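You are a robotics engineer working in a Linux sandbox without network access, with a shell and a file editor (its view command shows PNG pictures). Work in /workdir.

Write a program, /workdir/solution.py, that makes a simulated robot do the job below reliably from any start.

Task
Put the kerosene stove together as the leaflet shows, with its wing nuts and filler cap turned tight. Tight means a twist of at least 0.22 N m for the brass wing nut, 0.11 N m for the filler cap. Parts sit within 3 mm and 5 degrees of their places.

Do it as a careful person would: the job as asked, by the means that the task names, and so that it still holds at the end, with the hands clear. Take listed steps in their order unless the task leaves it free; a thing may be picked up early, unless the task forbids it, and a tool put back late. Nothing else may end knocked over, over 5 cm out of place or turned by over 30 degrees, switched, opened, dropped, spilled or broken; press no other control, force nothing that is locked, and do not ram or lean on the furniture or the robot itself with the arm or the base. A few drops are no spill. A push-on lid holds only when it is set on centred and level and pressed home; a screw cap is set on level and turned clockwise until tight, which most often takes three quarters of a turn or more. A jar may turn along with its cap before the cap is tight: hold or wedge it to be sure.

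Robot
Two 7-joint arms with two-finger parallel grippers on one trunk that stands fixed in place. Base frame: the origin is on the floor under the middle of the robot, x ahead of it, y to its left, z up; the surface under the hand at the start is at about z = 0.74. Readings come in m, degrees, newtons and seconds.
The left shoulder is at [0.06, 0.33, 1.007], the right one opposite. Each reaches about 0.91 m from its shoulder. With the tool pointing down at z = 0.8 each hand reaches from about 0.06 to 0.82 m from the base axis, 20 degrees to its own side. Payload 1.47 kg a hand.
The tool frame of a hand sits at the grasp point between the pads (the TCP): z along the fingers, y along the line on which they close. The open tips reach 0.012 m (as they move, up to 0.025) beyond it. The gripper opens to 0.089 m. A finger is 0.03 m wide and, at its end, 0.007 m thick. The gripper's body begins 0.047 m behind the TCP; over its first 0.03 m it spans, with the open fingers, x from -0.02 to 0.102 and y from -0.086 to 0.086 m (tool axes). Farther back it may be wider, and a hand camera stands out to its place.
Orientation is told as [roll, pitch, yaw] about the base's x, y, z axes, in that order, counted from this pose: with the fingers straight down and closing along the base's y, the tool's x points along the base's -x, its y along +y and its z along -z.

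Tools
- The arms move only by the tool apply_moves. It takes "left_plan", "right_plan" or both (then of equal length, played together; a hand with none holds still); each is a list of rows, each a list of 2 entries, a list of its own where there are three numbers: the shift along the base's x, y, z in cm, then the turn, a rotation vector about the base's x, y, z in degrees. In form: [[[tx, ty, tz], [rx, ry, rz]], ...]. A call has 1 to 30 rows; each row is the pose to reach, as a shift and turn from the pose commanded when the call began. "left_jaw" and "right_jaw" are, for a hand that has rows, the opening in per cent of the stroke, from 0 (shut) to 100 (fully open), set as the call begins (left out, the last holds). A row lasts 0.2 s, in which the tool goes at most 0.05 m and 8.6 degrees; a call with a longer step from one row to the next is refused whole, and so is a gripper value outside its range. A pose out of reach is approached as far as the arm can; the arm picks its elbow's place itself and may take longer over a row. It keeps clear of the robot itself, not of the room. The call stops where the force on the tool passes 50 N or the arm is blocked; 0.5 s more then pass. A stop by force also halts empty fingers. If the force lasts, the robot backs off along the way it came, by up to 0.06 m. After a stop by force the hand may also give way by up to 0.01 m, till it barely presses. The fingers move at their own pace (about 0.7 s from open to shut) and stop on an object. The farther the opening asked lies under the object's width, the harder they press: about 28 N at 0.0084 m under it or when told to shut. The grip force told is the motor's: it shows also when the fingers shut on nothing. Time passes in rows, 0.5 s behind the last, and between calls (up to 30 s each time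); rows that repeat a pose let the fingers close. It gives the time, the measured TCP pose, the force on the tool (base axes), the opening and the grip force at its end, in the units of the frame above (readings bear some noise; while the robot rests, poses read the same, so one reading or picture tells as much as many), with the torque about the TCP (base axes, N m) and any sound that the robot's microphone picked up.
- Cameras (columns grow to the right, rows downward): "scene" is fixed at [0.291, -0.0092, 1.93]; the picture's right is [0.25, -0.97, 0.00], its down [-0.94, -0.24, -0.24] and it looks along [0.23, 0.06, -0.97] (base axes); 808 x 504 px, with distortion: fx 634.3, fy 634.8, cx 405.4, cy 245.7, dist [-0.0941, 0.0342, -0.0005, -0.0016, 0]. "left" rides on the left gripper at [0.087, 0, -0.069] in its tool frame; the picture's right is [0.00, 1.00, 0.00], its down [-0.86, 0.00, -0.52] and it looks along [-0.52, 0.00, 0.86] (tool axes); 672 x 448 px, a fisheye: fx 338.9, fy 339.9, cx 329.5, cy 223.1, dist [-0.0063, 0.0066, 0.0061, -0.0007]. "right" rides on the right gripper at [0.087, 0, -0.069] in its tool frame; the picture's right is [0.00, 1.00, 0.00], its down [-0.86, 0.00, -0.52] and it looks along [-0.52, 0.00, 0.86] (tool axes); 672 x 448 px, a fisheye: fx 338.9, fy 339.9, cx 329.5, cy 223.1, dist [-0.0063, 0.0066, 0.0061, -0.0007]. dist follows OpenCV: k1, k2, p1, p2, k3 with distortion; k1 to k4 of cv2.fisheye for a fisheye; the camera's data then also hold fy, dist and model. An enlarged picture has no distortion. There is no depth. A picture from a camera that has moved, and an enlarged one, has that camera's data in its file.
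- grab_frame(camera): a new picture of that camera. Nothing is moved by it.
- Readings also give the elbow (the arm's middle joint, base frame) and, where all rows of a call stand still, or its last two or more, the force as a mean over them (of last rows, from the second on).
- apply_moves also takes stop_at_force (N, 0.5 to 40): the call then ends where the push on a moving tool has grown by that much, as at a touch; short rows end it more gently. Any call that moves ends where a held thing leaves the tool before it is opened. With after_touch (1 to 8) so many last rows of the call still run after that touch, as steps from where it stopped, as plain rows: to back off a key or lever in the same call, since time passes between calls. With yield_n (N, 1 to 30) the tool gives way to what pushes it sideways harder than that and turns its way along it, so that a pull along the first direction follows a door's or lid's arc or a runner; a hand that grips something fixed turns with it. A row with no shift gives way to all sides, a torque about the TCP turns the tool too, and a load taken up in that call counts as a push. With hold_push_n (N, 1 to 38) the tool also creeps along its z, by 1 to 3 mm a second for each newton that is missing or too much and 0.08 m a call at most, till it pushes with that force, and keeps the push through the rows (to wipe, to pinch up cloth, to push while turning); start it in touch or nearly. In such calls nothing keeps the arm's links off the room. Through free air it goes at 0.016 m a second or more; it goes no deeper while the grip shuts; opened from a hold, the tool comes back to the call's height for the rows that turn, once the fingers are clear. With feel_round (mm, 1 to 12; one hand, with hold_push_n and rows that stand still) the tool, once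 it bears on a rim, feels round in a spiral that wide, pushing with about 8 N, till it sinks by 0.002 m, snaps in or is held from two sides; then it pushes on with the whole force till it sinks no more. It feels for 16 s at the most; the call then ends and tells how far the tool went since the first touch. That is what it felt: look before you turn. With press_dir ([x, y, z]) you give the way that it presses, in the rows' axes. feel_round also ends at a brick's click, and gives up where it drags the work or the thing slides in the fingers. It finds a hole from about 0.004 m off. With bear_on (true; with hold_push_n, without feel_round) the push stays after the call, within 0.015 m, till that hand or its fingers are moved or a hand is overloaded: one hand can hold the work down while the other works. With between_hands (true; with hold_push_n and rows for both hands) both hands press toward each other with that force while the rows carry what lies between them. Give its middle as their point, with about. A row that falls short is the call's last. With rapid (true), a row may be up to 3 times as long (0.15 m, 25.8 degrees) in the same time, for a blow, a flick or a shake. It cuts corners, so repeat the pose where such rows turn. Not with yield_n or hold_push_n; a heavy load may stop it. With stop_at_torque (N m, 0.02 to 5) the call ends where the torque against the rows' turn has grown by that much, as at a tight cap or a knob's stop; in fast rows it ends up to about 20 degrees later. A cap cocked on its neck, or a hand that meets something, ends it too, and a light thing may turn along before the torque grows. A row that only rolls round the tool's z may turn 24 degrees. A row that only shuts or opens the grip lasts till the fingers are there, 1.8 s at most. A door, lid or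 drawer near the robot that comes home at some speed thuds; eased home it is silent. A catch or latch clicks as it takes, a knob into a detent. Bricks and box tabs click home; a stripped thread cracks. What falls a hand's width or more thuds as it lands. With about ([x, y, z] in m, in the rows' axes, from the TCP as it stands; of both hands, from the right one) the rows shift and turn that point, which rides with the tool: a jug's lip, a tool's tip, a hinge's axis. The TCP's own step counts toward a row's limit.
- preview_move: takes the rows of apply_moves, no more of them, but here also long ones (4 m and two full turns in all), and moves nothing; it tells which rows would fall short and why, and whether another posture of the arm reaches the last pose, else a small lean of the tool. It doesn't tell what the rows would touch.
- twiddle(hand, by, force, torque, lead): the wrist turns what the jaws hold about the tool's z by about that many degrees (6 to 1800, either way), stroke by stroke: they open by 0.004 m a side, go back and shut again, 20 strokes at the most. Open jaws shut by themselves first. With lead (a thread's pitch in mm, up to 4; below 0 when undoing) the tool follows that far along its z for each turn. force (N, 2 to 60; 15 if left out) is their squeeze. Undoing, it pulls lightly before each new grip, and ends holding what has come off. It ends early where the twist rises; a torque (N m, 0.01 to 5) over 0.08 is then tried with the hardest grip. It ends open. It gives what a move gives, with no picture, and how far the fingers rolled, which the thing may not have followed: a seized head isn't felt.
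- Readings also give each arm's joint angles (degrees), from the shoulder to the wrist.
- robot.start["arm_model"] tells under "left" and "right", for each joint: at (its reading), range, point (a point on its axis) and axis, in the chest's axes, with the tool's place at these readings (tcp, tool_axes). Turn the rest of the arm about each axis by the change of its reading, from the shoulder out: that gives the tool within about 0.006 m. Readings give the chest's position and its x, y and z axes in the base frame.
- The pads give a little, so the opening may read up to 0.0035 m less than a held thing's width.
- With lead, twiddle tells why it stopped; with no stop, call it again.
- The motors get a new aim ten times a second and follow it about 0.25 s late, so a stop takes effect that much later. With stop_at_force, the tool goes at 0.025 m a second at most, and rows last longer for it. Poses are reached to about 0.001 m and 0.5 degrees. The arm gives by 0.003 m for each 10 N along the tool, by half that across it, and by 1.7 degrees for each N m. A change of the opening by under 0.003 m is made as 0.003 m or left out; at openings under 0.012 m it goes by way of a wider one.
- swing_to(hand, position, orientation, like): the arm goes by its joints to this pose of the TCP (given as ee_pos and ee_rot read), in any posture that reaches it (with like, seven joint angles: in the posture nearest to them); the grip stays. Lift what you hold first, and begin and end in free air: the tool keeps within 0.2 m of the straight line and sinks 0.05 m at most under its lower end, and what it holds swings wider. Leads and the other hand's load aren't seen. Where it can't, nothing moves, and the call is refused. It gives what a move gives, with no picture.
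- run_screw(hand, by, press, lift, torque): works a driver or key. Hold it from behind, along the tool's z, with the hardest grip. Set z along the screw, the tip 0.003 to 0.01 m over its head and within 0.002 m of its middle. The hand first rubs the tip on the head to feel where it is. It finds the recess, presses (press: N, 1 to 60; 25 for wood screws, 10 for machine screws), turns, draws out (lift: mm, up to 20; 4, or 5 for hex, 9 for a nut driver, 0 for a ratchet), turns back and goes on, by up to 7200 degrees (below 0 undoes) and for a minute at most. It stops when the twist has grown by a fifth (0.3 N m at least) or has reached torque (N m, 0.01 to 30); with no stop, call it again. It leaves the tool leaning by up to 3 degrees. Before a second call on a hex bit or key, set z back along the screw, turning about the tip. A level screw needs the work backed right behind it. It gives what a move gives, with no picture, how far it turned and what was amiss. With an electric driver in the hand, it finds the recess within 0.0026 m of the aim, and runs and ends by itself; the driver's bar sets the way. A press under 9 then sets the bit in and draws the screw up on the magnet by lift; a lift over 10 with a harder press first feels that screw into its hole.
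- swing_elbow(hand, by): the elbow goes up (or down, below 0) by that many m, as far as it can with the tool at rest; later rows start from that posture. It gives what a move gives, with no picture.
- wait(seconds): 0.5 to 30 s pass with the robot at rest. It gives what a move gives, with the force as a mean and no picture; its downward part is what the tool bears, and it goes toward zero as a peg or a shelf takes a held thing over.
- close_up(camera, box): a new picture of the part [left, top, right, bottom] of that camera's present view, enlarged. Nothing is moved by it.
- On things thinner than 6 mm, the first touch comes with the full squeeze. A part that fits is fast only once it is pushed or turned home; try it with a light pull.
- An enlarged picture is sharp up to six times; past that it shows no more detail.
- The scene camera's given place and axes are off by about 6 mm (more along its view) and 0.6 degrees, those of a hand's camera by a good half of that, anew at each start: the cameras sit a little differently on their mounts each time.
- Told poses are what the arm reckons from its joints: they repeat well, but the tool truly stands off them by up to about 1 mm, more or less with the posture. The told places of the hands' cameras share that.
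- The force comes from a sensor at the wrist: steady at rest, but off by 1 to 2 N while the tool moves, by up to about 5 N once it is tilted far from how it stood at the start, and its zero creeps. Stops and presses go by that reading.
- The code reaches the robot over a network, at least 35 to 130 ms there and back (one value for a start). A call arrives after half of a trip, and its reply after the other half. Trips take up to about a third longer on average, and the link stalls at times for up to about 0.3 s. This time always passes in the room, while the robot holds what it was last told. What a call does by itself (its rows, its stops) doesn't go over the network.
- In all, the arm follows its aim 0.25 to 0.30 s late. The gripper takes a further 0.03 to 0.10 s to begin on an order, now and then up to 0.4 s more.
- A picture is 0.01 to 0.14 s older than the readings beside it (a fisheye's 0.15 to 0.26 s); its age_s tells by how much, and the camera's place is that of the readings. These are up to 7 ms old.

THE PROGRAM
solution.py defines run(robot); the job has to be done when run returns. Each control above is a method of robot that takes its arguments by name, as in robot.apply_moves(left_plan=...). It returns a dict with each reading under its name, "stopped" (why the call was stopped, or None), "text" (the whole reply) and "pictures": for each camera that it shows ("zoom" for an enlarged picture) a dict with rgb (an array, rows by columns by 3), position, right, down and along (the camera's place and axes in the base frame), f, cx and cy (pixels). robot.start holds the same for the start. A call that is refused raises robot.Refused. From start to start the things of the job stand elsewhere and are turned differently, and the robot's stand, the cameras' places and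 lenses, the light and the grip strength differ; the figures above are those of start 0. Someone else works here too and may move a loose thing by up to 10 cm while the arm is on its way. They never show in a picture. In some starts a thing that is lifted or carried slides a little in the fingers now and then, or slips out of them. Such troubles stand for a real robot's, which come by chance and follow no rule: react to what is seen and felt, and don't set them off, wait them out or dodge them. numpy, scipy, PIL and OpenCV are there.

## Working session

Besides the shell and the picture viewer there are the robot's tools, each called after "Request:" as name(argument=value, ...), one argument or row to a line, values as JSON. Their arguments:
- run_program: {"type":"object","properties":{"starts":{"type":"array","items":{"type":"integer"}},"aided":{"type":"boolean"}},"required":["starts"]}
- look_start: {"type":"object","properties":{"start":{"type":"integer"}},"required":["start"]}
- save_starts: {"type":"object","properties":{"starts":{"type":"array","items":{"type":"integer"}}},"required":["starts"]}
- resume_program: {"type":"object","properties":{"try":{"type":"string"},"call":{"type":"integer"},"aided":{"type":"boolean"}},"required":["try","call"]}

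Start 0 reads:
time: 0.0
left_ee_pos: [0.3932, 0.3612, 1.0424]
left_ee_rot: [0.0, 0.0, 0.0]
left_ft_force: [0.0, 0.0, 0.0]
left_wrist_torque: [0.0, -0.01, 0.0]
left_width: 0.089
left_grip_force: 0.0
left_joint angles: [-40.3, -32.5, 27.0, 130.6, 14.4, 79.3, 160.3]
left_elbow: [-0.015, 0.2359, 1.2791]
right_ee_pos: [0.3908, 0.033, 1.1056]
right_ee_rot: [-0.1, -0.1, 0.1]
right_ft_force: [0.0, -0.1, 0.1]
right_wrist_torque: [0.01, 0.0, 0.0]
right_width: 0.089
right_grip_force: 0.0
right_joint angles: [43.7, 3.1, 4.2, 90.5, -0.3, 86.4, -132.2]
right_elbow: [0.1069, -0.28, 1.297]
chest position: [0.0001, 0.0001, 1.007]
chest axes: [[1.0, 0.0, 0.0], [0.0, 1.0, 0.0], [0.0, 0.0, 1.0]]
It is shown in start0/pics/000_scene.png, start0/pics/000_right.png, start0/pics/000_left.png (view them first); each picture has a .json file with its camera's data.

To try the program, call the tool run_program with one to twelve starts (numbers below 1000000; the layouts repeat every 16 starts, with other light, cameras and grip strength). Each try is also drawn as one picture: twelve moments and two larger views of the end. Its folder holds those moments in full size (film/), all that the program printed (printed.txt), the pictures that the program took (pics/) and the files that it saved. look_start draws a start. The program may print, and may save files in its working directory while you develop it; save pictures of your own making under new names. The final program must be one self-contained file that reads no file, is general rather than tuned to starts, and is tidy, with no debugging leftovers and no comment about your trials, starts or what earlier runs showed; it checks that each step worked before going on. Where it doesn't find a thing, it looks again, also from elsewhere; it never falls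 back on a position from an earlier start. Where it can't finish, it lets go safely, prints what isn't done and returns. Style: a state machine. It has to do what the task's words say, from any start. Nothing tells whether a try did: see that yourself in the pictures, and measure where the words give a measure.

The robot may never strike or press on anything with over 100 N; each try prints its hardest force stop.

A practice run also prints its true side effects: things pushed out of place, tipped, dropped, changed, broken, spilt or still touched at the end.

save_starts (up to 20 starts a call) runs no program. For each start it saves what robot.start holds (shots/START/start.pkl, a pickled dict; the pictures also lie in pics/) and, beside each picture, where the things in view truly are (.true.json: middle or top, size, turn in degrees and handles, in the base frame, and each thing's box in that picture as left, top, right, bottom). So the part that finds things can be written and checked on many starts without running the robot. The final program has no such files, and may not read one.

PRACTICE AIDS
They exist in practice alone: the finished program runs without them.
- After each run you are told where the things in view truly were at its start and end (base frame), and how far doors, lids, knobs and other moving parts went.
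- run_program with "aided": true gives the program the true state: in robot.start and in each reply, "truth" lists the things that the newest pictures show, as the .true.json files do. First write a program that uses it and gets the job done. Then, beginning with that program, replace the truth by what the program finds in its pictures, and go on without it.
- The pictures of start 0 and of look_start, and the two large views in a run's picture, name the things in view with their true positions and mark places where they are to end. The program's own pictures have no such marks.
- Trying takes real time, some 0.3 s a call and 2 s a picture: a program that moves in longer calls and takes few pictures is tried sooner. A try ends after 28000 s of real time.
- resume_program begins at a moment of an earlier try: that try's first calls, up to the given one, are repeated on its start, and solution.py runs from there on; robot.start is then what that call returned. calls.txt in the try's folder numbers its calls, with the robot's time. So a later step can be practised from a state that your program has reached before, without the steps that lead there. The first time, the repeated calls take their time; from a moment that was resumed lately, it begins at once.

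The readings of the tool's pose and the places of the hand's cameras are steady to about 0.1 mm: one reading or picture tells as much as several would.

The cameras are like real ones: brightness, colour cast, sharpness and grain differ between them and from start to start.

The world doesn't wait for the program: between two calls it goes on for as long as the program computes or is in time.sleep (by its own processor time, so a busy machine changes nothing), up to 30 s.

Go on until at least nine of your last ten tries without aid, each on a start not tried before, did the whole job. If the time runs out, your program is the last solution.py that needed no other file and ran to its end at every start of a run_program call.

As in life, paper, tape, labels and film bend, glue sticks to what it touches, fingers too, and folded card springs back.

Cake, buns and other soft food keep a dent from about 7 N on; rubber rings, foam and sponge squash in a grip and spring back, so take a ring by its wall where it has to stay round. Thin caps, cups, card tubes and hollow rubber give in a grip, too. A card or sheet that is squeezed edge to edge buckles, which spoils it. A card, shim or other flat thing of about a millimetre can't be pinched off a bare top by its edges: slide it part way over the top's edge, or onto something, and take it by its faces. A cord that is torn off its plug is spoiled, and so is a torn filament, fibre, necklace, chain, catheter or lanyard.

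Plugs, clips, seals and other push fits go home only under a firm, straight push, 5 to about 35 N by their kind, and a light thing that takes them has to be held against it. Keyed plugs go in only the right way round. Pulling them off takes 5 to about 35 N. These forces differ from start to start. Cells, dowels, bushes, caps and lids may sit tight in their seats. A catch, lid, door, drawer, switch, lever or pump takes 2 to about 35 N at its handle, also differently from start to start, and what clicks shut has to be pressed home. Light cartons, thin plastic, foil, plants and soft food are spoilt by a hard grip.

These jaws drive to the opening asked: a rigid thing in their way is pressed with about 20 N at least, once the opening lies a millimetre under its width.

```bash
cd /workdir; ls -laR . | head -60; cat start0/pics/*.json | head -200; nproc; free -g; python3 -V
```

```text
.:
total 16
drwxr-xr-x  4 agent agent 4096 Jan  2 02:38 .
drwxr-xr-x 22 root  root  4096 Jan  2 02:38 ..
drwxr-xr-x  2 agent agent 4096 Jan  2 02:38 pics
drwxr-xr-x  3 agent agent 4096 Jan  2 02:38 start0

./pics:
total 8
drwxr-xr-x 2 agent agent 4096 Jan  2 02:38 .
drwxr-xr-x 4 agent agent 4096 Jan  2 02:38 ..

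./start0:
total 12
drwxr-xr-x 3 agent agent 4096 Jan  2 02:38 .
drwxr-xr-x 4 agent agent 4096 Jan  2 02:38 ..
drwxr-xr-x 2 agent agent 4096 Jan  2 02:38 pics

./start0/pics:
total 1484
drwxr-xr-x 2 agent agent   4096 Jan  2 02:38 .
drwxr-xr-x 3 agent agent   4096 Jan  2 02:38 ..
-rw-r--r-- 1 agent agent    272 Jan  1  1970 000_left.json
-rw-r--r-- 1 agent agent 439037 Jan  1  1970 000_left.png
-rw-r--r-- 1 agent agent    272 Jan  1  1970 000_right.json
-rw-r--r-- 1 agent agent 484642 Jan  1  1970 000_right.png
-rw-r--r-- 1 agent agent    275 Jan  1  1970 000_scene.json
-rw-r--r-- 1 agent agent 565950 Jan  1  1970 000_scene.png
{"position": [0.3066, 0.3611, 1.1125], "right": [-0.0008, 1.0, 0.0001], "down": [0.8557, 0.0005, 0.5175], "along": [0.5175, 0.0006, -0.8557], "f": 338.9, "cx": 329.5, "cy": 223.1, "fy": 339.9, "dist": [-0.0063, 0.0066, 0.0061, -0.0007], "model": "fisheye", "age_s": 0.221}{"position": [0.3029, 0.0333, 1.1743], "right": [-0.0032, 1.0, -0.001], "down": [0.8547, 0.0033, 0.5191], "along": [0.5191, 0.0007, -0.8547], "f": 338.9, "cx": 329.5, "cy": 223.1, "fy": 339.9, "dist": [-0.0063, 0.0066, 0.0061, -0.0007], "model": "fisheye", "age_s": 0.151}{"position": [0.291, -0.0092, 1.93], "right": [0.2463, -0.9692, 0.0], "down": [-0.9403, -0.239, -0.2422], "along": [0.2347, 0.0596, -0.9702], "f": 634.3, "cx": 405.4, "cy": 245.7, "fy": 634.8, "dist": [-0.0941, 0.0342, -0.0005, -0.0016, 0], "model": "radial", "age_s": 0.082}2
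               total        used        free      shared  buff/cache   available
Mem:               3           0           3           0           0           3
Swap:              0           0           0
Python 3.13.15
```

View /workdir/start0/pics/000_scene.png

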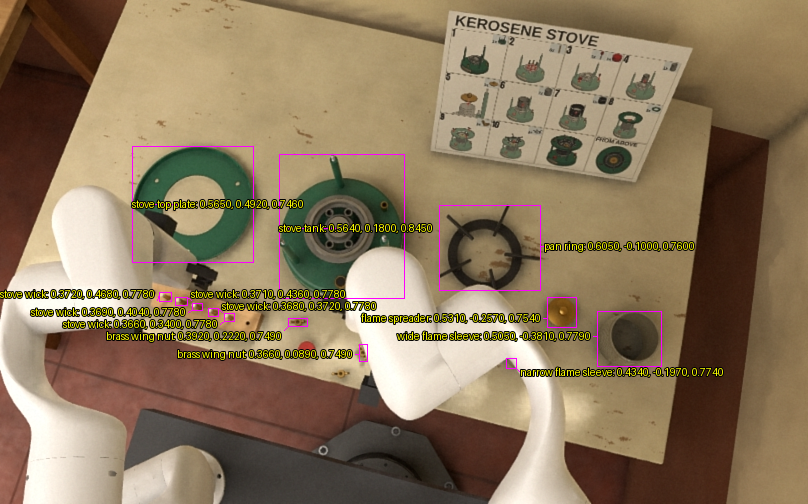

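View /workdir/start0/pics/000_right.png

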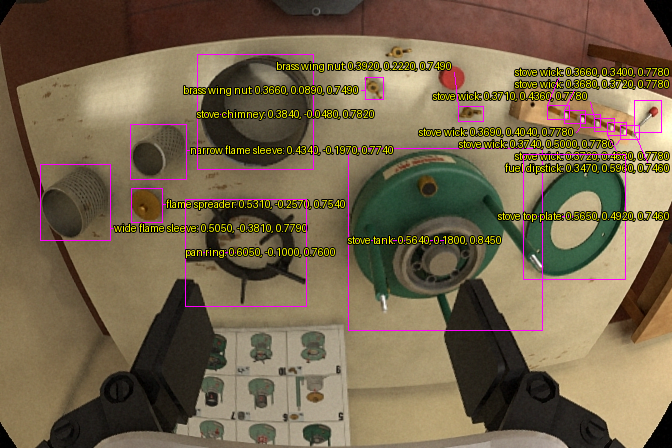

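View /workdir/start0/pics/000_left.png

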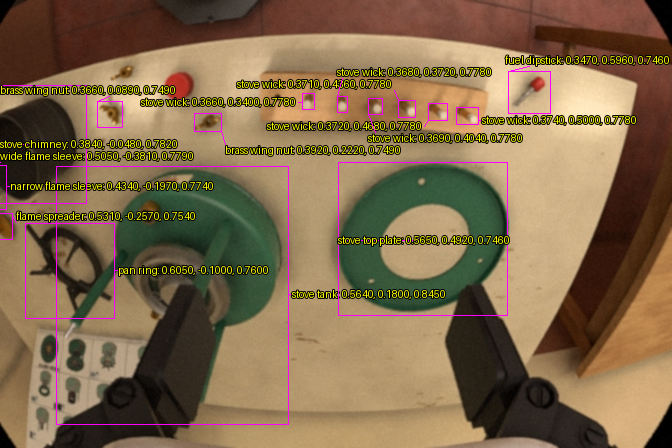

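Request:
save_starts(
  starts=[0,1,2,3,4,5,6,7,8,9,10,11,12,13,14,15],
)

```text
shots/0: start.pkl, pics/000_scene.true.json, pics/000_right.true.json, pics/000_left.true.json
shots/1: start.pkl, pics/000_scene.true.json, pics/000_right.true.json, pics/000_left.true.json
shots/2: start.pkl, pics/000_scene.true.json, pics/000_right.true.json, pics/000_left.true.json
shots/3: start.pkl, pics/000_scene.true.json, pics/000_right.true.json, pics/000_left.true.json
shots/4: start.pkl, pics/000_scene.true.json, pics/000_right.true.json, pics/000_left.true.json
shots/5: start.pkl, pics/000_scene.true.json, pics/000_right.true.json, pics/000_left.true.json
shots/6: start.pkl, pics/000_scene.true.json, pics/000_right.true.json, pics/000_left.true.json
shots/7: start.pkl, pics/000_scene.true.json, pics/000_right.true.json, pics/000_left.true.json
shots/8: start.pkl, pics/000_scene.true.json, pics/000_right.true.json, pics/000_left.true.json
shots/9: start.pkl, pics/000_scene.true.json, pics/000_right.true.json, pics/000_left.true.json
shots/10: start.pkl, pics/000_scene.true.json, pics/000_right.true.json, pics/000_left.true.json
shots/11: start.pkl, pics/000_scene.true.json, pics/000_right.true.json, pics/000_left.true.json
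shots/12: start.pkl, pics/000_scene.true.json, pics/000_right.true.json, pics/000_left.true.json
shots/13: start.pkl, pics/000_scene.true.json, pics/000_right.true.json, pics/000_left.true.json
shots/14: start.pkl, pics/000_scene.true.json, pics/000_right.true.json, pics/000_left.true.json
shots/15: start.pkl, pics/000_scene.true.json, pics/000_right.true.json, pics/000_left.true.json
```

```bash
cd /workdir; cat > solution.py <<'EOF'
import numpy as np, pickle
from PIL import Image
def run(robot):
    s = robot.start
    print({k:v for k,v in s.items() if k not in ('pictures',)})
    boxes = {'leaf':[420,0,700,190], 'l1':[440,25,570,105],'l2':[560,40,690,120],'l3':[435,70,565,150],'l4':[550,85,680,165],'l5':[425,105,555,175],'l6':[540,115,670,190], 'tank':[270,150,420,300]}
    for k,b in boxes.items():
        r = robot.close_up(camera='scene', box=b)
        p = r['pictures']['zoom']
        print(k, r['text'], {a:b for a,b in p.items() if a!='rgb'}, p['rgb'].shape)
        Image.fromarray(p['rgb']).save(f'z_{k}.png')
EOF
```

```text
(no output)
```

Request:
run_program(
  starts=[0],
  aided=true,
)

```text
start 0: the program ran to its end; ended at 2 s after 8 calls; force stops 0; side effects: none; picture: runs/002_start0/film.png
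truly, at the start (base frame, m): stove tank middle [0.564, 0.18, 0.845], turned -74.0 degrees; stove wick middle [0.374, 0.5, 0.778], turned -93.0 degrees; stove wick middle [0.372, 0.468, 0.778], turned -93.0 degrees; stove wick middle [0.371, 0.436, 0.778], turned -93.0 degrees; stove wick middle [0.369, 0.404, 0.778], turned -93.0 degrees; stove wick middle [0.368, 0.372, 0.778], turned -93.0 degrees; stove wick middle [0.366, 0.34, 0.778], turned -93.0 degrees; fuel dipstick middle [0.347, 0.596, 0.746], turned -128.0 degrees; narrow flame sleeve middle [0.434, -0.197, 0.774], turned -118.0 degrees; flame spreader middle [0.531, -0.257, 0.754], turned 176.0 degrees; wide flame sleeve middle [0.505, -0.381, 0.779], turned 106.0 degrees; stove chimney middle [0.384, -0.048, 0.782], turned -88.0 degrees; stove top plate middle [0.565, 0.492, 0.746], turned 102.0 degrees; pan ring middle [0.605, -0.1, 0.76], turned -84.0 degrees; brass wing nut middle [0.392, 0.222, 0.749], turned -74.0 degrees; brass wing nut middle [0.366, 0.089, 0.749], turned -141.0 degrees
truly, at the end (base frame, m): stove tank middle [0.564, 0.18, 0.845], turned -74.0 degrees; stove wick middle [0.374, 0.5, 0.778], turned -93.0 degrees; stove wick middle [0.372, 0.468, 0.778], turned -93.0 degrees; stove wick middle [0.371, 0.436, 0.778], turned -93.0 degrees; stove wick middle [0.369, 0.404, 0.778], turned -93.0 degrees; stove wick middle [0.368, 0.372, 0.778], turned -93.0 degrees; stove wick middle [0.366, 0.34, 0.778], turned -93.0 degrees; fuel dipstick middle [0.347, 0.596, 0.746], turned -128.0 degrees; narrow flame sleeve middle [0.434, -0.197, 0.774], turned -118.0 degrees; flame spreader middle [0.531, -0.257, 0.754], turned 176.0 degrees; wide flame sleeve middle [0.505, -0.381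, 0.779], turned 106.0 degrees; stove chimney middle [0.384, -0.048, 0.782], turned -88.0 degrees; stove top plate middle [0.565, 0.492, 0.746], turned 102.0 degrees; pan ring middle [0.605, -0.1, 0.76], turned -84.0 degrees; brass wing nut middle [0.392, 0.222, 0.749], turned -74.0 degrees; brass wing nut middle [0.366, 0.089, 0.749], turned -141.0 degrees
: [[-1.0, -0.002, -0.0014], [-0.002, 1.0, -0.0013], [0.0014, -0.0013, -1.0]]}}}
leaf 2.56 times; it has an f, cx and cy of its own {'position': array([ 0.291 , -0.0092,  1.93  ]), 'right': array([ 0.2463, -0.9692,  0.    ]), 'down': array([-0.9403, -0.239 , -0.2422]), 'along': array([ 0.2347,  0.0596, -0.9702]), 'f': 1623.2, 'cx': -5.1, 'cy': 649.1, 'age_s': 0.096} (507, 808, 3)
l1 6.08 times; it has an f, cx and cy of its own {'position': array([ 0.291 , -0.0092,  1.93  ]), 'right': array([ 0.2463, -0.9692,  0.    ]), 'down': array([-0.9403, -0.239 , -0.2422]), 'along': array([ 0.2347,  0.0596, -0.9702]), 'f': 3858.0, 'cx': -212.1, 'cy': 1365.2, 'age_s': 0.064} (507, 808, 3)
l2 5.90 times; it has an f, cx and cy of its own {'position': array([ 0.291 , -0.0092,  1.93  ]), 'right': array([ 0.2463, -0.9692,  0.    ]), 'down': array([-0.9403, -0.239 , -0.2422]), 'along': array([ 0.2347,  0.0596, -0.9702]), 'f': 3742.9, 'cx': -922.0, 'cy': 1251.0, 'age_s': 0.042} (507, 808, 3)
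l3 6.11 times; it has an f, cx and cy of its own {'position': array([ 0.291 , -0.0092,  1.93  ]), 'right': array([ 0.2463, -0.9692,  0.    ]), 'down': array([-0.9403, -0.239 , -0.2422]), 'along': array([ 0.2347,  0.0596, -0.9702]), 'f': 3878.3, 'cx': -181.9, 'cy': 1089.9, 'age_s': 0.077} (507, 808, 3)
l4 5.95 times; it has an f, cx and cy of its own {'position': array([ 0.291 , -0.0092,  1.93  ]), 'right': array([ 0.2463, -0.9692,  0.    ]), 'down': array([-0.9403, -0.239 , -0.2422]), 'along': array([ 0.2347,  0.0596, -0.9702]), 'f': 3774.0, 'cx': -867.1, 'cy': 983.8, 'age_s': 0.065} (507, 808, 3)
l5 6.14 times; it has an f, cx and cy of its own {'position': array([ 0.291 , -0.0092,  1.93  ]), 'right': array([ 0.2463, -0.9692,  0.    ]), 'down': array([-0.9403, -0.239 , -0.2422]), 'along': array([ 0.2347,  0.0596, -0.9702]), 'f': 3893.7, 'cx': -120.7, 'cy': 906.2, 'age_s': 0.044} (507, 808, 3)
l6 5.98 times; it has an f, cx and cy of its own {'position': array([ 0.291 , -0.0092,  1.93  ]), 'right': array([ 0.2463, -0.9692,  0.    ]), 'down': array([-0.9403, -0.239 , -0.2422]), 'along': array([ 0.2347,  0.0596, -0.9702]), 'f': 3795.9, 'cx': -810.2, 'cy': 819.5, 'age_s': 0.088} (507, 808, 3)
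tank 3.36 times; it has an f, cx and cy of its own {'position': array([ 0.291 , -0.0092,  1.93  ]), 'right': array([ 0.2463, -0.9692,  0.    ]), 'down': array([-0.9403, -0.239 , -0.2422]), 'along': array([ 0.2347,  0.0596, -0.9702]), 'f': 2132.8, 'cx': 608.0, 'cy': 323.2, 'age_s': 0.056} (507, 808, 3)
```

```bash
cd /workdir; ls -R runs | head -60; cat runs/002_start0/printed.txt | head -c 9000; cat shots/0/pics/000_scene.true.json
```

```text
runs:
002_start0

runs/002_start0:
calls.txt
film
film.png
pics
printed.txt
solution.py
z_l1.png
z_l2.png
z_l3.png
z_l4.png
z_l5.png
z_l6.png
z_leaf.png
z_tank.png

runs/002_start0/film:
00_0s.png
01_0s.png
02_0s.png
03_0s.png
04_0s.png
05_0s.png
06_2s.png
07_2s.png
08_2s.png
09_2s.png
10_2s.png
11_2s.png

runs/002_start0/pics:
000_left.json
000_left.png
000_right.json
000_right.png
000_scene.json
000_scene.png
001_zoom.json
001_zoom.png
002_zoom.json
002_zoom.png
003_zoom.json
003_zoom.png
004_zoom.json
004_zoom.png
005_zoom.json
005_zoom.png
006_zoom.json
006_zoom.png
007_zoom.json
007_zoom.png
008_zoom.json
008_zoom.png
{'stopped': None, 'text': 'time: 0.0\nleft_ee_pos: [0.3932, 0.3612, 1.0424]\nleft_ee_rot: [0.0, 0.0, 0.0]\nleft_ft_force: [0.0, 0.0, 0.0]\nleft_wrist_torque: [0.0, -0.01, 0.0]\nleft_width: 0.089\nleft_grip_force: 0.0\nleft_joint angles: [-40.3, -32.5, 27.0, 130.6, 14.4, 79.3, 160.3]\nleft_elbow: [-0.015, 0.2359, 1.2791]\nright_ee_pos: [0.3908, 0.033, 1.1056]\nright_ee_rot: [-0.1, -0.1, 0.1]\nright_ft_force: [0.0, -0.1, 0.1]\nright_wrist_torque: [0.01, 0.0, 0.0]\nright_width: 0.089\nright_grip_force: 0.0\nright_joint angles: [43.7, 3.1, 4.2, 90.5, -0.3, 86.4, -132.2]\nright_elbow: [0.1069, -0.28, 1.297]\nchest position: [0.0001, 0.0001, 1.007]\nchest axes: [[1.0, 0.0, 0.0], [0.0, 1.0, 0.0], [0.0, 0.0, 1.0]]', 'time':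 0.0, 'left_ee_pos': [0.3932, 0.3612, 1.0424], 'left_ee_rot': [0.0, 0.0, 0.0], 'left_ft_force': [0.0, 0.0, 0.0], 'left_wrist_torque': [0.0, -0.01, 0.0], 'left_width': 0.089, 'left_grip_force': 0.0, 'left_joint angles': [-40.3, -32.5, 27.0, 130.6, 14.4, 79.3, 160.3], 'left_elbow': [-0.015, 0.2359, 1.2791], 'right_ee_pos': [0.3908, 0.033, 1.1056], 'right_ee_rot': [-0.1, -0.1, 0.1], 'right_ft_force': [0.0, -0.1, 0.1], 'right_wrist_torque': [0.01, 0.0, 0.0], 'right_width': 0.089, 'right_grip_force': 0.0, 'right_joint angles': [43.7, 3.1, 4.2, 90.5, -0.3, 86.4, -132.2], 'right_elbow': [0.1069, -0.28, 1.297], 'chest position': [0.0001, 0.0001, 1.007], 'chest axes': [[1.0, 0.0, 0.0], [0.0, 1.0, 0.0], [0.0, 0.0, 1.0]], 'truth': [{'name': 'stove tank', 'centre': [0.564, 0.18, 0.845], 'size': [0.228, 0.228, 0.211], 'yaw': -74.0, 'tilt': 0, 'foot_top_z': [0.74, 0.951]}, {'name': 'stove wick', 'centre': [0.374, 0.5, 0.778], 'size': [0.008, 0.008, 0.06], 'yaw': -93.0, 'tilt': 0, 'foot_top_z': [0.748, 0.808]}, {'name': 'stove wick', 'centre': [0.372, 0.468, 0.778], 'size': [0.008, 0.008, 0.06], 'yaw': -93.0, 'tilt': 0, 'foot_top_z': [0.748, 0.808]}, {'name': 'stove wick', 'centre': [0.371, 0.436, 0.778], 'size': [0.008, 0.008, 0.06], 'yaw': -93.0, 'tilt': 0, 'foot_top_z': [0.748, 0.808]}, {'name': 'stove wick', 'centre': [0.369, 0.404, 0.778], 'size': [0.008, 0.008, 0.06], 'yaw': -93.0, 'tilt': 0, 'foot_top_z': [0.748, 0.808]}, {'name': 'stove wick', 'centre': [0.368, 0.372, 0.778], 'size': [0.008, 0.008, 0.06], 'yaw': -93.0, 'tilt': 0, 'foot_top_z': [0.748, 0.808]}, {'name': 'stove wick', 'centre': [0.366, 0.34, 0.778], 'size': [0.008, 0.008, 0.06], 'yaw': -93.0, 'tilt': 0, 'foot_top_z': [0.748, 0.808]}, {'name': 'fuel dipstick', 'centre': [0.347, 0.596, 0.746], 'size': [0.015, 0.015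, 0.051], 'yaw': -128.0, 'tilt': 83, 'foot_top_z': [0.734, 0.758]}, {'name': 'narrow flame sleeve', 'centre': [0.434, -0.197, 0.774], 'size': [0.052, 0.051, 0.068], 'yaw': -118.0, 'tilt': 0, 'foot_top_z': [0.74, 0.808]}, {'name': 'flame spreader', 'centre': [0.531, -0.257, 0.754], 'size': [0.056, 0.056, 0.028], 'yaw': 176.0, 'tilt': 0, 'foot_top_z': [0.74, 0.768]}, {'name': 'wide flame sleeve', 'centre': [0.505, -0.381, 0.779], 'size': [0.092, 0.091, 0.078], 'yaw': 106.0, 'tilt': 0, 'foot_top_z': [0.74, 0.818]}, {'name': 'stove chimney', 'centre': [0.384, -0.048, 0.782], 'size': [0.12, 0.12, 0.084], 'yaw': -88.0, 'tilt': 0, 'foot_top_z': [0.74, 0.824]}, {'name': 'stove top plate', 'centre': [0.565, 0.492, 0.746], 'size': [0.242, 0.238, 0.012], 'yaw': 102.0, 'tilt': 0, 'foot_top_z': [0.74, 0.752]}, {'name': 'pan ring', 'centre': [0.605, -0.1, 0.76], 'size': [0.186, 0.196, 0.041], 'yaw': -84.0, 'tilt': 0, 'foot_top_z': [0.74, 0.781]}, {'name': 'brass wing nut', 'centre': [0.392, 0.222, 0.749], 'size': [0.034, 0.015, 0.018], 'yaw': -74.0, 'tilt': 0, 'foot_top_z': [0.74, 0.758]}, {'name': 'brass wing nut', 'centre': [0.366, 0.089, 0.749], 'size': [0.034, 0.015, 0.018], 'yaw': -141.0, 'tilt': 0, 'foot_top_z': [0.74, 0.758]}], 'arm_model': {'left': {'at': [-40.25, -32.51, 27.03, 130.63, 14.38, 79.32, 160.27], 'range': [[-175.0, 175.0], [-116.0, 118.0], [-175.0, 175.0], [-3.0, 181.0], [-175.0, 175.0], [-95.0, 178.0], [-175.0, 175.0]], 'point': [[0.06, 0.33, 0.0], [0.06, 0.33, 0.0], [-0.0602, 0.2282, 0.2471], [-0.0147, 0.2355, 0.2722], [0.3218, 0.3355, 0.2823], [0.3218, 0.3355, 0.2823], [0.3933, 0.3612, 0.1853]], 'axis': [[0.0, 0.0, -1.0], [-0.6462, 0.7632, 0.0], [0.4102, 0.3473, -0.8433], [-0.2831, 0.9275, 0.2443], [-0.9251, -0.3313, 0.1858], [-0.3371, 0.9415, 0.0002], [0.0005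, 0.0, 1.0]], 'slides': [False, False, False, False, False, False, False], 'tcp': [0.3932, 0.3612, 0.0355], 'tool_axes': [[-1.0, 0.0005, 0.0005], [0.0005, 1.0, 0.0], [-0.0005, 0.0, -1.0]]}, 'right': {'at': [43.73, 3.11, 4.17, 90.52, -0.33, 86.38, -132.2], 'range': [[-175.0, 175.0], [-116.0, 118.0], [-175.0, 175.0], [-3.0, 181.0], [-175.0, 175.0], [-95.0, 178.0], [-175.0, 175.0]], 'point': [[0.06, -0.33, 0.0], [0.06, -0.33, 0.0], [0.0715, -0.319, 0.2926], [0.1066, -0.2801, 0.2897], [0.3393, -0.023, 0.3454], [0.3393, -0.023, 0.3454], [0.3903, 0.0332, 0.2484]], 'axis': [[0.0, 0.0, 1.0], [-0.6913, 0.7226, 0.0], [0.0392, 0.0375, 0.9985], [-0.7419, 0.6705, 0.0039], [0.669, 0.7406, -0.0632], [-0.7421, 0.6702, -0.0019], [0.0014, -0.0013, -1.0]], 'slides': [False, False, False, False, False, False, False], 'tcp': [0.3905, 0.0331, 0.0986], 'tool_axes': [[-1.0, -0.002, -0.0014], [-0.002, 1.0, -0.0013], [0.0014, -0.0013, -1.0]]}}}
leaf 2.56 times; it has an f, cx and cy of its own {'position': array([ 0.291 , -0.0092,  1.93  ]), 'right': array([ 0.2463, -0.9692,  0.    ]), 'down': array([-0.9403, -0.239 , -0.2422]), 'along': array([ 0.2347,  0.0596, -0.9702]), 'f': 1623.2, 'cx': -5.1, 'cy': 649.1, 'age_s': 0.096} (507, 808, 3)
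l1 6.08 times; it has an f, cx and cy of its own {'position': array([ 0.291 , -0.0092,  1.93  ]), 'right': array([ 0.2463, -0.9692,  0.    ]), 'down': array([-0.9403, -0.239 , -0.2422]), 'along': array([ 0.2347,  0.0596, -0.9702]), 'f': 3858.0, 'cx': -212.1, 'cy': 1365.2, 'age_s': 0.064} (507, 808, 3)
l2 5.90 times; it has an f, cx and cy of its own {'position': array([ 0.291 , -0.0092,  1.93  ]), 'right': array([ 0.2463, -0.9692,  0.    ]), 'down': array([-0.9403, -0.239 , -0.2422]), 'along': array([ 0.2347,  0.0596, -0.9702]), 'f': 3742.9, 'cx': -922.0, 'cy': 1251.0, 'age_s': 0.042} (507, 808, 3)
l3 6.11 times; it has an f, cx and cy of its own {'position': array([ 0.291 , -0.0092,  1.93  ]), 'right': array([ 0.2463, -0.9692,  0.    ]), 'down': array([-0.9403, -0.239 , -0.2422]), 'along': array([ 0.2347,  0.0596, -0.9702]), 'f': 3878.3, 'cx': -181.9, 'cy': 1089.9, 'age_s': 0.077} (507, 808, 3)
l4 5.95 times; it has an f, cx and cy of its own {'position': array([ 0.291 , -0.0092,  1.93  ]), 'right': array([ 0.2463, -0.9692,  0.    ]), 'down': array([-0.9403, -0.239 , -0.2422]), 'along': array([ 0.2347,  0.0596, -0.9702]), 'f': 3774.0, 'cx': -867.1, 'cy': 983.8, 'age_s': 0.065} (507, 808, 3)
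l5 6.14 times; it has an f, cx and cy of its own {'position': array([ 0.291 , -0.0092,  1.93  ]), 'right': array([ 0.2463, -0.9692,  0.    ]), 'down': array([-0.9403, -0.239 , -0.2422]), 'along': array([ 0.2347,  0.0596, -0.9702]), 'f': 3893.7, 'cx': -120.7, 'cy': 906.2, 'age_s': 0.044} (507, 808, 3)
l6 5.98 times; it has an f, cx and cy of its own {'position': array([ 0.291 , -0.0092,  1.93  ]), 'right': array([ 0.2463, -0.9692,  0.    ]), 'down': array([-0.9403, -0.239 , -0.2422]), 'along': array([ 0.2347,  0.0596, -0.9702]), 'f': 3795.9, 'cx': -810.2, 'cy': 819.5, 'age_s': 0.088} (507, 808, 3)
tank 3.36 times; it has an f, cx and cy of its own {'position': array([ 0.291 , -0.0092,  1.93  ]), 'right': array([ 0.2463, -0.9692,  0.    ]), 'down': array([-0.9403, -0.239 , -0.2422]), 'along': array([ 0.2347,  0.0596, -0.9702]), 'f': 2132.8, 'cx': 608.0, 'cy': 323.2, 'age_s': 0.056} (507, 808, 3)
{"time_s": 0.0, "things": [{"name": "stove tank", "centre": [0.564, 0.18, 0.845], "size": [0.228, 0.228, 0.211], "yaw": -74.0, "tilt": 0, "foot_top_z": [0.74, 0.951], "box": [279, 154, 404, 298]}, {"name": "stove wick", "centre": [0.374, 0.5, 0.778], "size": [0.008, 0.008, 0.06], "yaw": -93.0, "tilt": 0, "foot_top_z": [0.748, 0.808]}, {"name": "stove wick", "centre": [0.372, 0.468, 0.778], "size": [0.008, 0.008, 0.06], "yaw": -93.0, "tilt": 0, "foot_top_z": [0.748, 0.808], "box": [159, 292, 171, 301]}, {"name": "stove wick", "centre": [0.371, 0.436, 0.778], "size": [0.008, 0.008, 0.06], "yaw": -93.0, "tilt": 0, "foot_top_z": [0.748, 0.808], "box": [175, 297, 187, 305]}, {"name": "stove wick", "centre": [0.369, 0.404, 0.778], "size": [0.008, 0.008, 0.06], "yaw": -93.0, "tilt": 0, "foot_top_z": [0.748, 0.808], "box": [192, 303, 202, 310]}, {"name": "stove wick", "centre": [0.368, 0.372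, 0.778], "size": [0.008, 0.008, 0.06], "yaw": -93.0, "tilt": 0, "foot_top_z": [0.748, 0.808], "box": [208, 308, 218, 316]}, {"name": "stove wick", "centre": [0.366, 0.34, 0.778], "size": [0.008, 0.008, 0.06], "yaw": -93.0, "tilt": 0, "foot_top_z": [0.748, 0.808], "box": [224, 313, 234, 321]}, {"name": "fuel dipstick", "centre": [0.347, 0.596, 0.746], "size": [0.015, 0.015, 0.051], "yaw": -128.0, "tilt": 83, "foot_top_z": [0.734, 0.758]}, {"name": "narrow flame sleeve", "centre": [0.434, -0.197, 0.774], "size": [0.052, 0.051, 0.068], "yaw": -118.0, "tilt": 0, "foot_top_z": [0.74, 0.808], "box": [506, 358, 516, 368]}, {"name": "flame spreader", "centre": [0.531, -0.257, 0.754], "size": [0.056, 0.056, 0.028], "yaw": 176.0, "tilt": 0, "foot_top_z": [0.74, 0.768], "box": [547, 297, 576, 327]}, {"name": "wide flame sleeve", "centre": [0.505, -0.381, 0.779], "size": [0.092, 0.091, 0.078], "yaw": 106.0, "tilt": 0, "foot_top_z": [0.74, 0.818], "box": [597, 311, 661, 366]}, {"name": "stove chimney", "centre": [0.384, -0.048, 0.782], "size": [0.12, 0.12, 0.084], "yaw": -88.0, "tilt": 0, "foot_top_z": [0.74, 0.824]}, {"name": "stove top plate", "centre": [0.565, 0.492, 0.746], "size": [0.242, 0.238, 0.012], "yaw": 102.0, "tilt": 0, "foot_top_z": [0.74, 0.752], "box": [132, 146, 253, 262]}, {"name": "pan ring", "centre": [0.605, -0.1, 0.76], "size": [0.186, 0.196, 0.041], "yaw": -84.0, "tilt": 0, "foot_top_z": [0.74, 0.781], "box": [439, 205, 540, 290]}, {"name": "brass wing nut", "centre": [0.392, 0.222, 0.749], "size": [0.034, 0.015, 0.018], "yaw": -74.0, "tilt": 0, "foot_top_z": [0.74, 0.758], "box": [288, 318, 307, 326]}, {"name": "brass wing nut", "centre": [0.366, 0.089, 0.749], "size": [0.034, 0.015, 0.018], "yaw": -141.0, "tilt": 0, "foot_top_z": [0.74, 0.758], "box": [359,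 344, 367, 361]}]}
```

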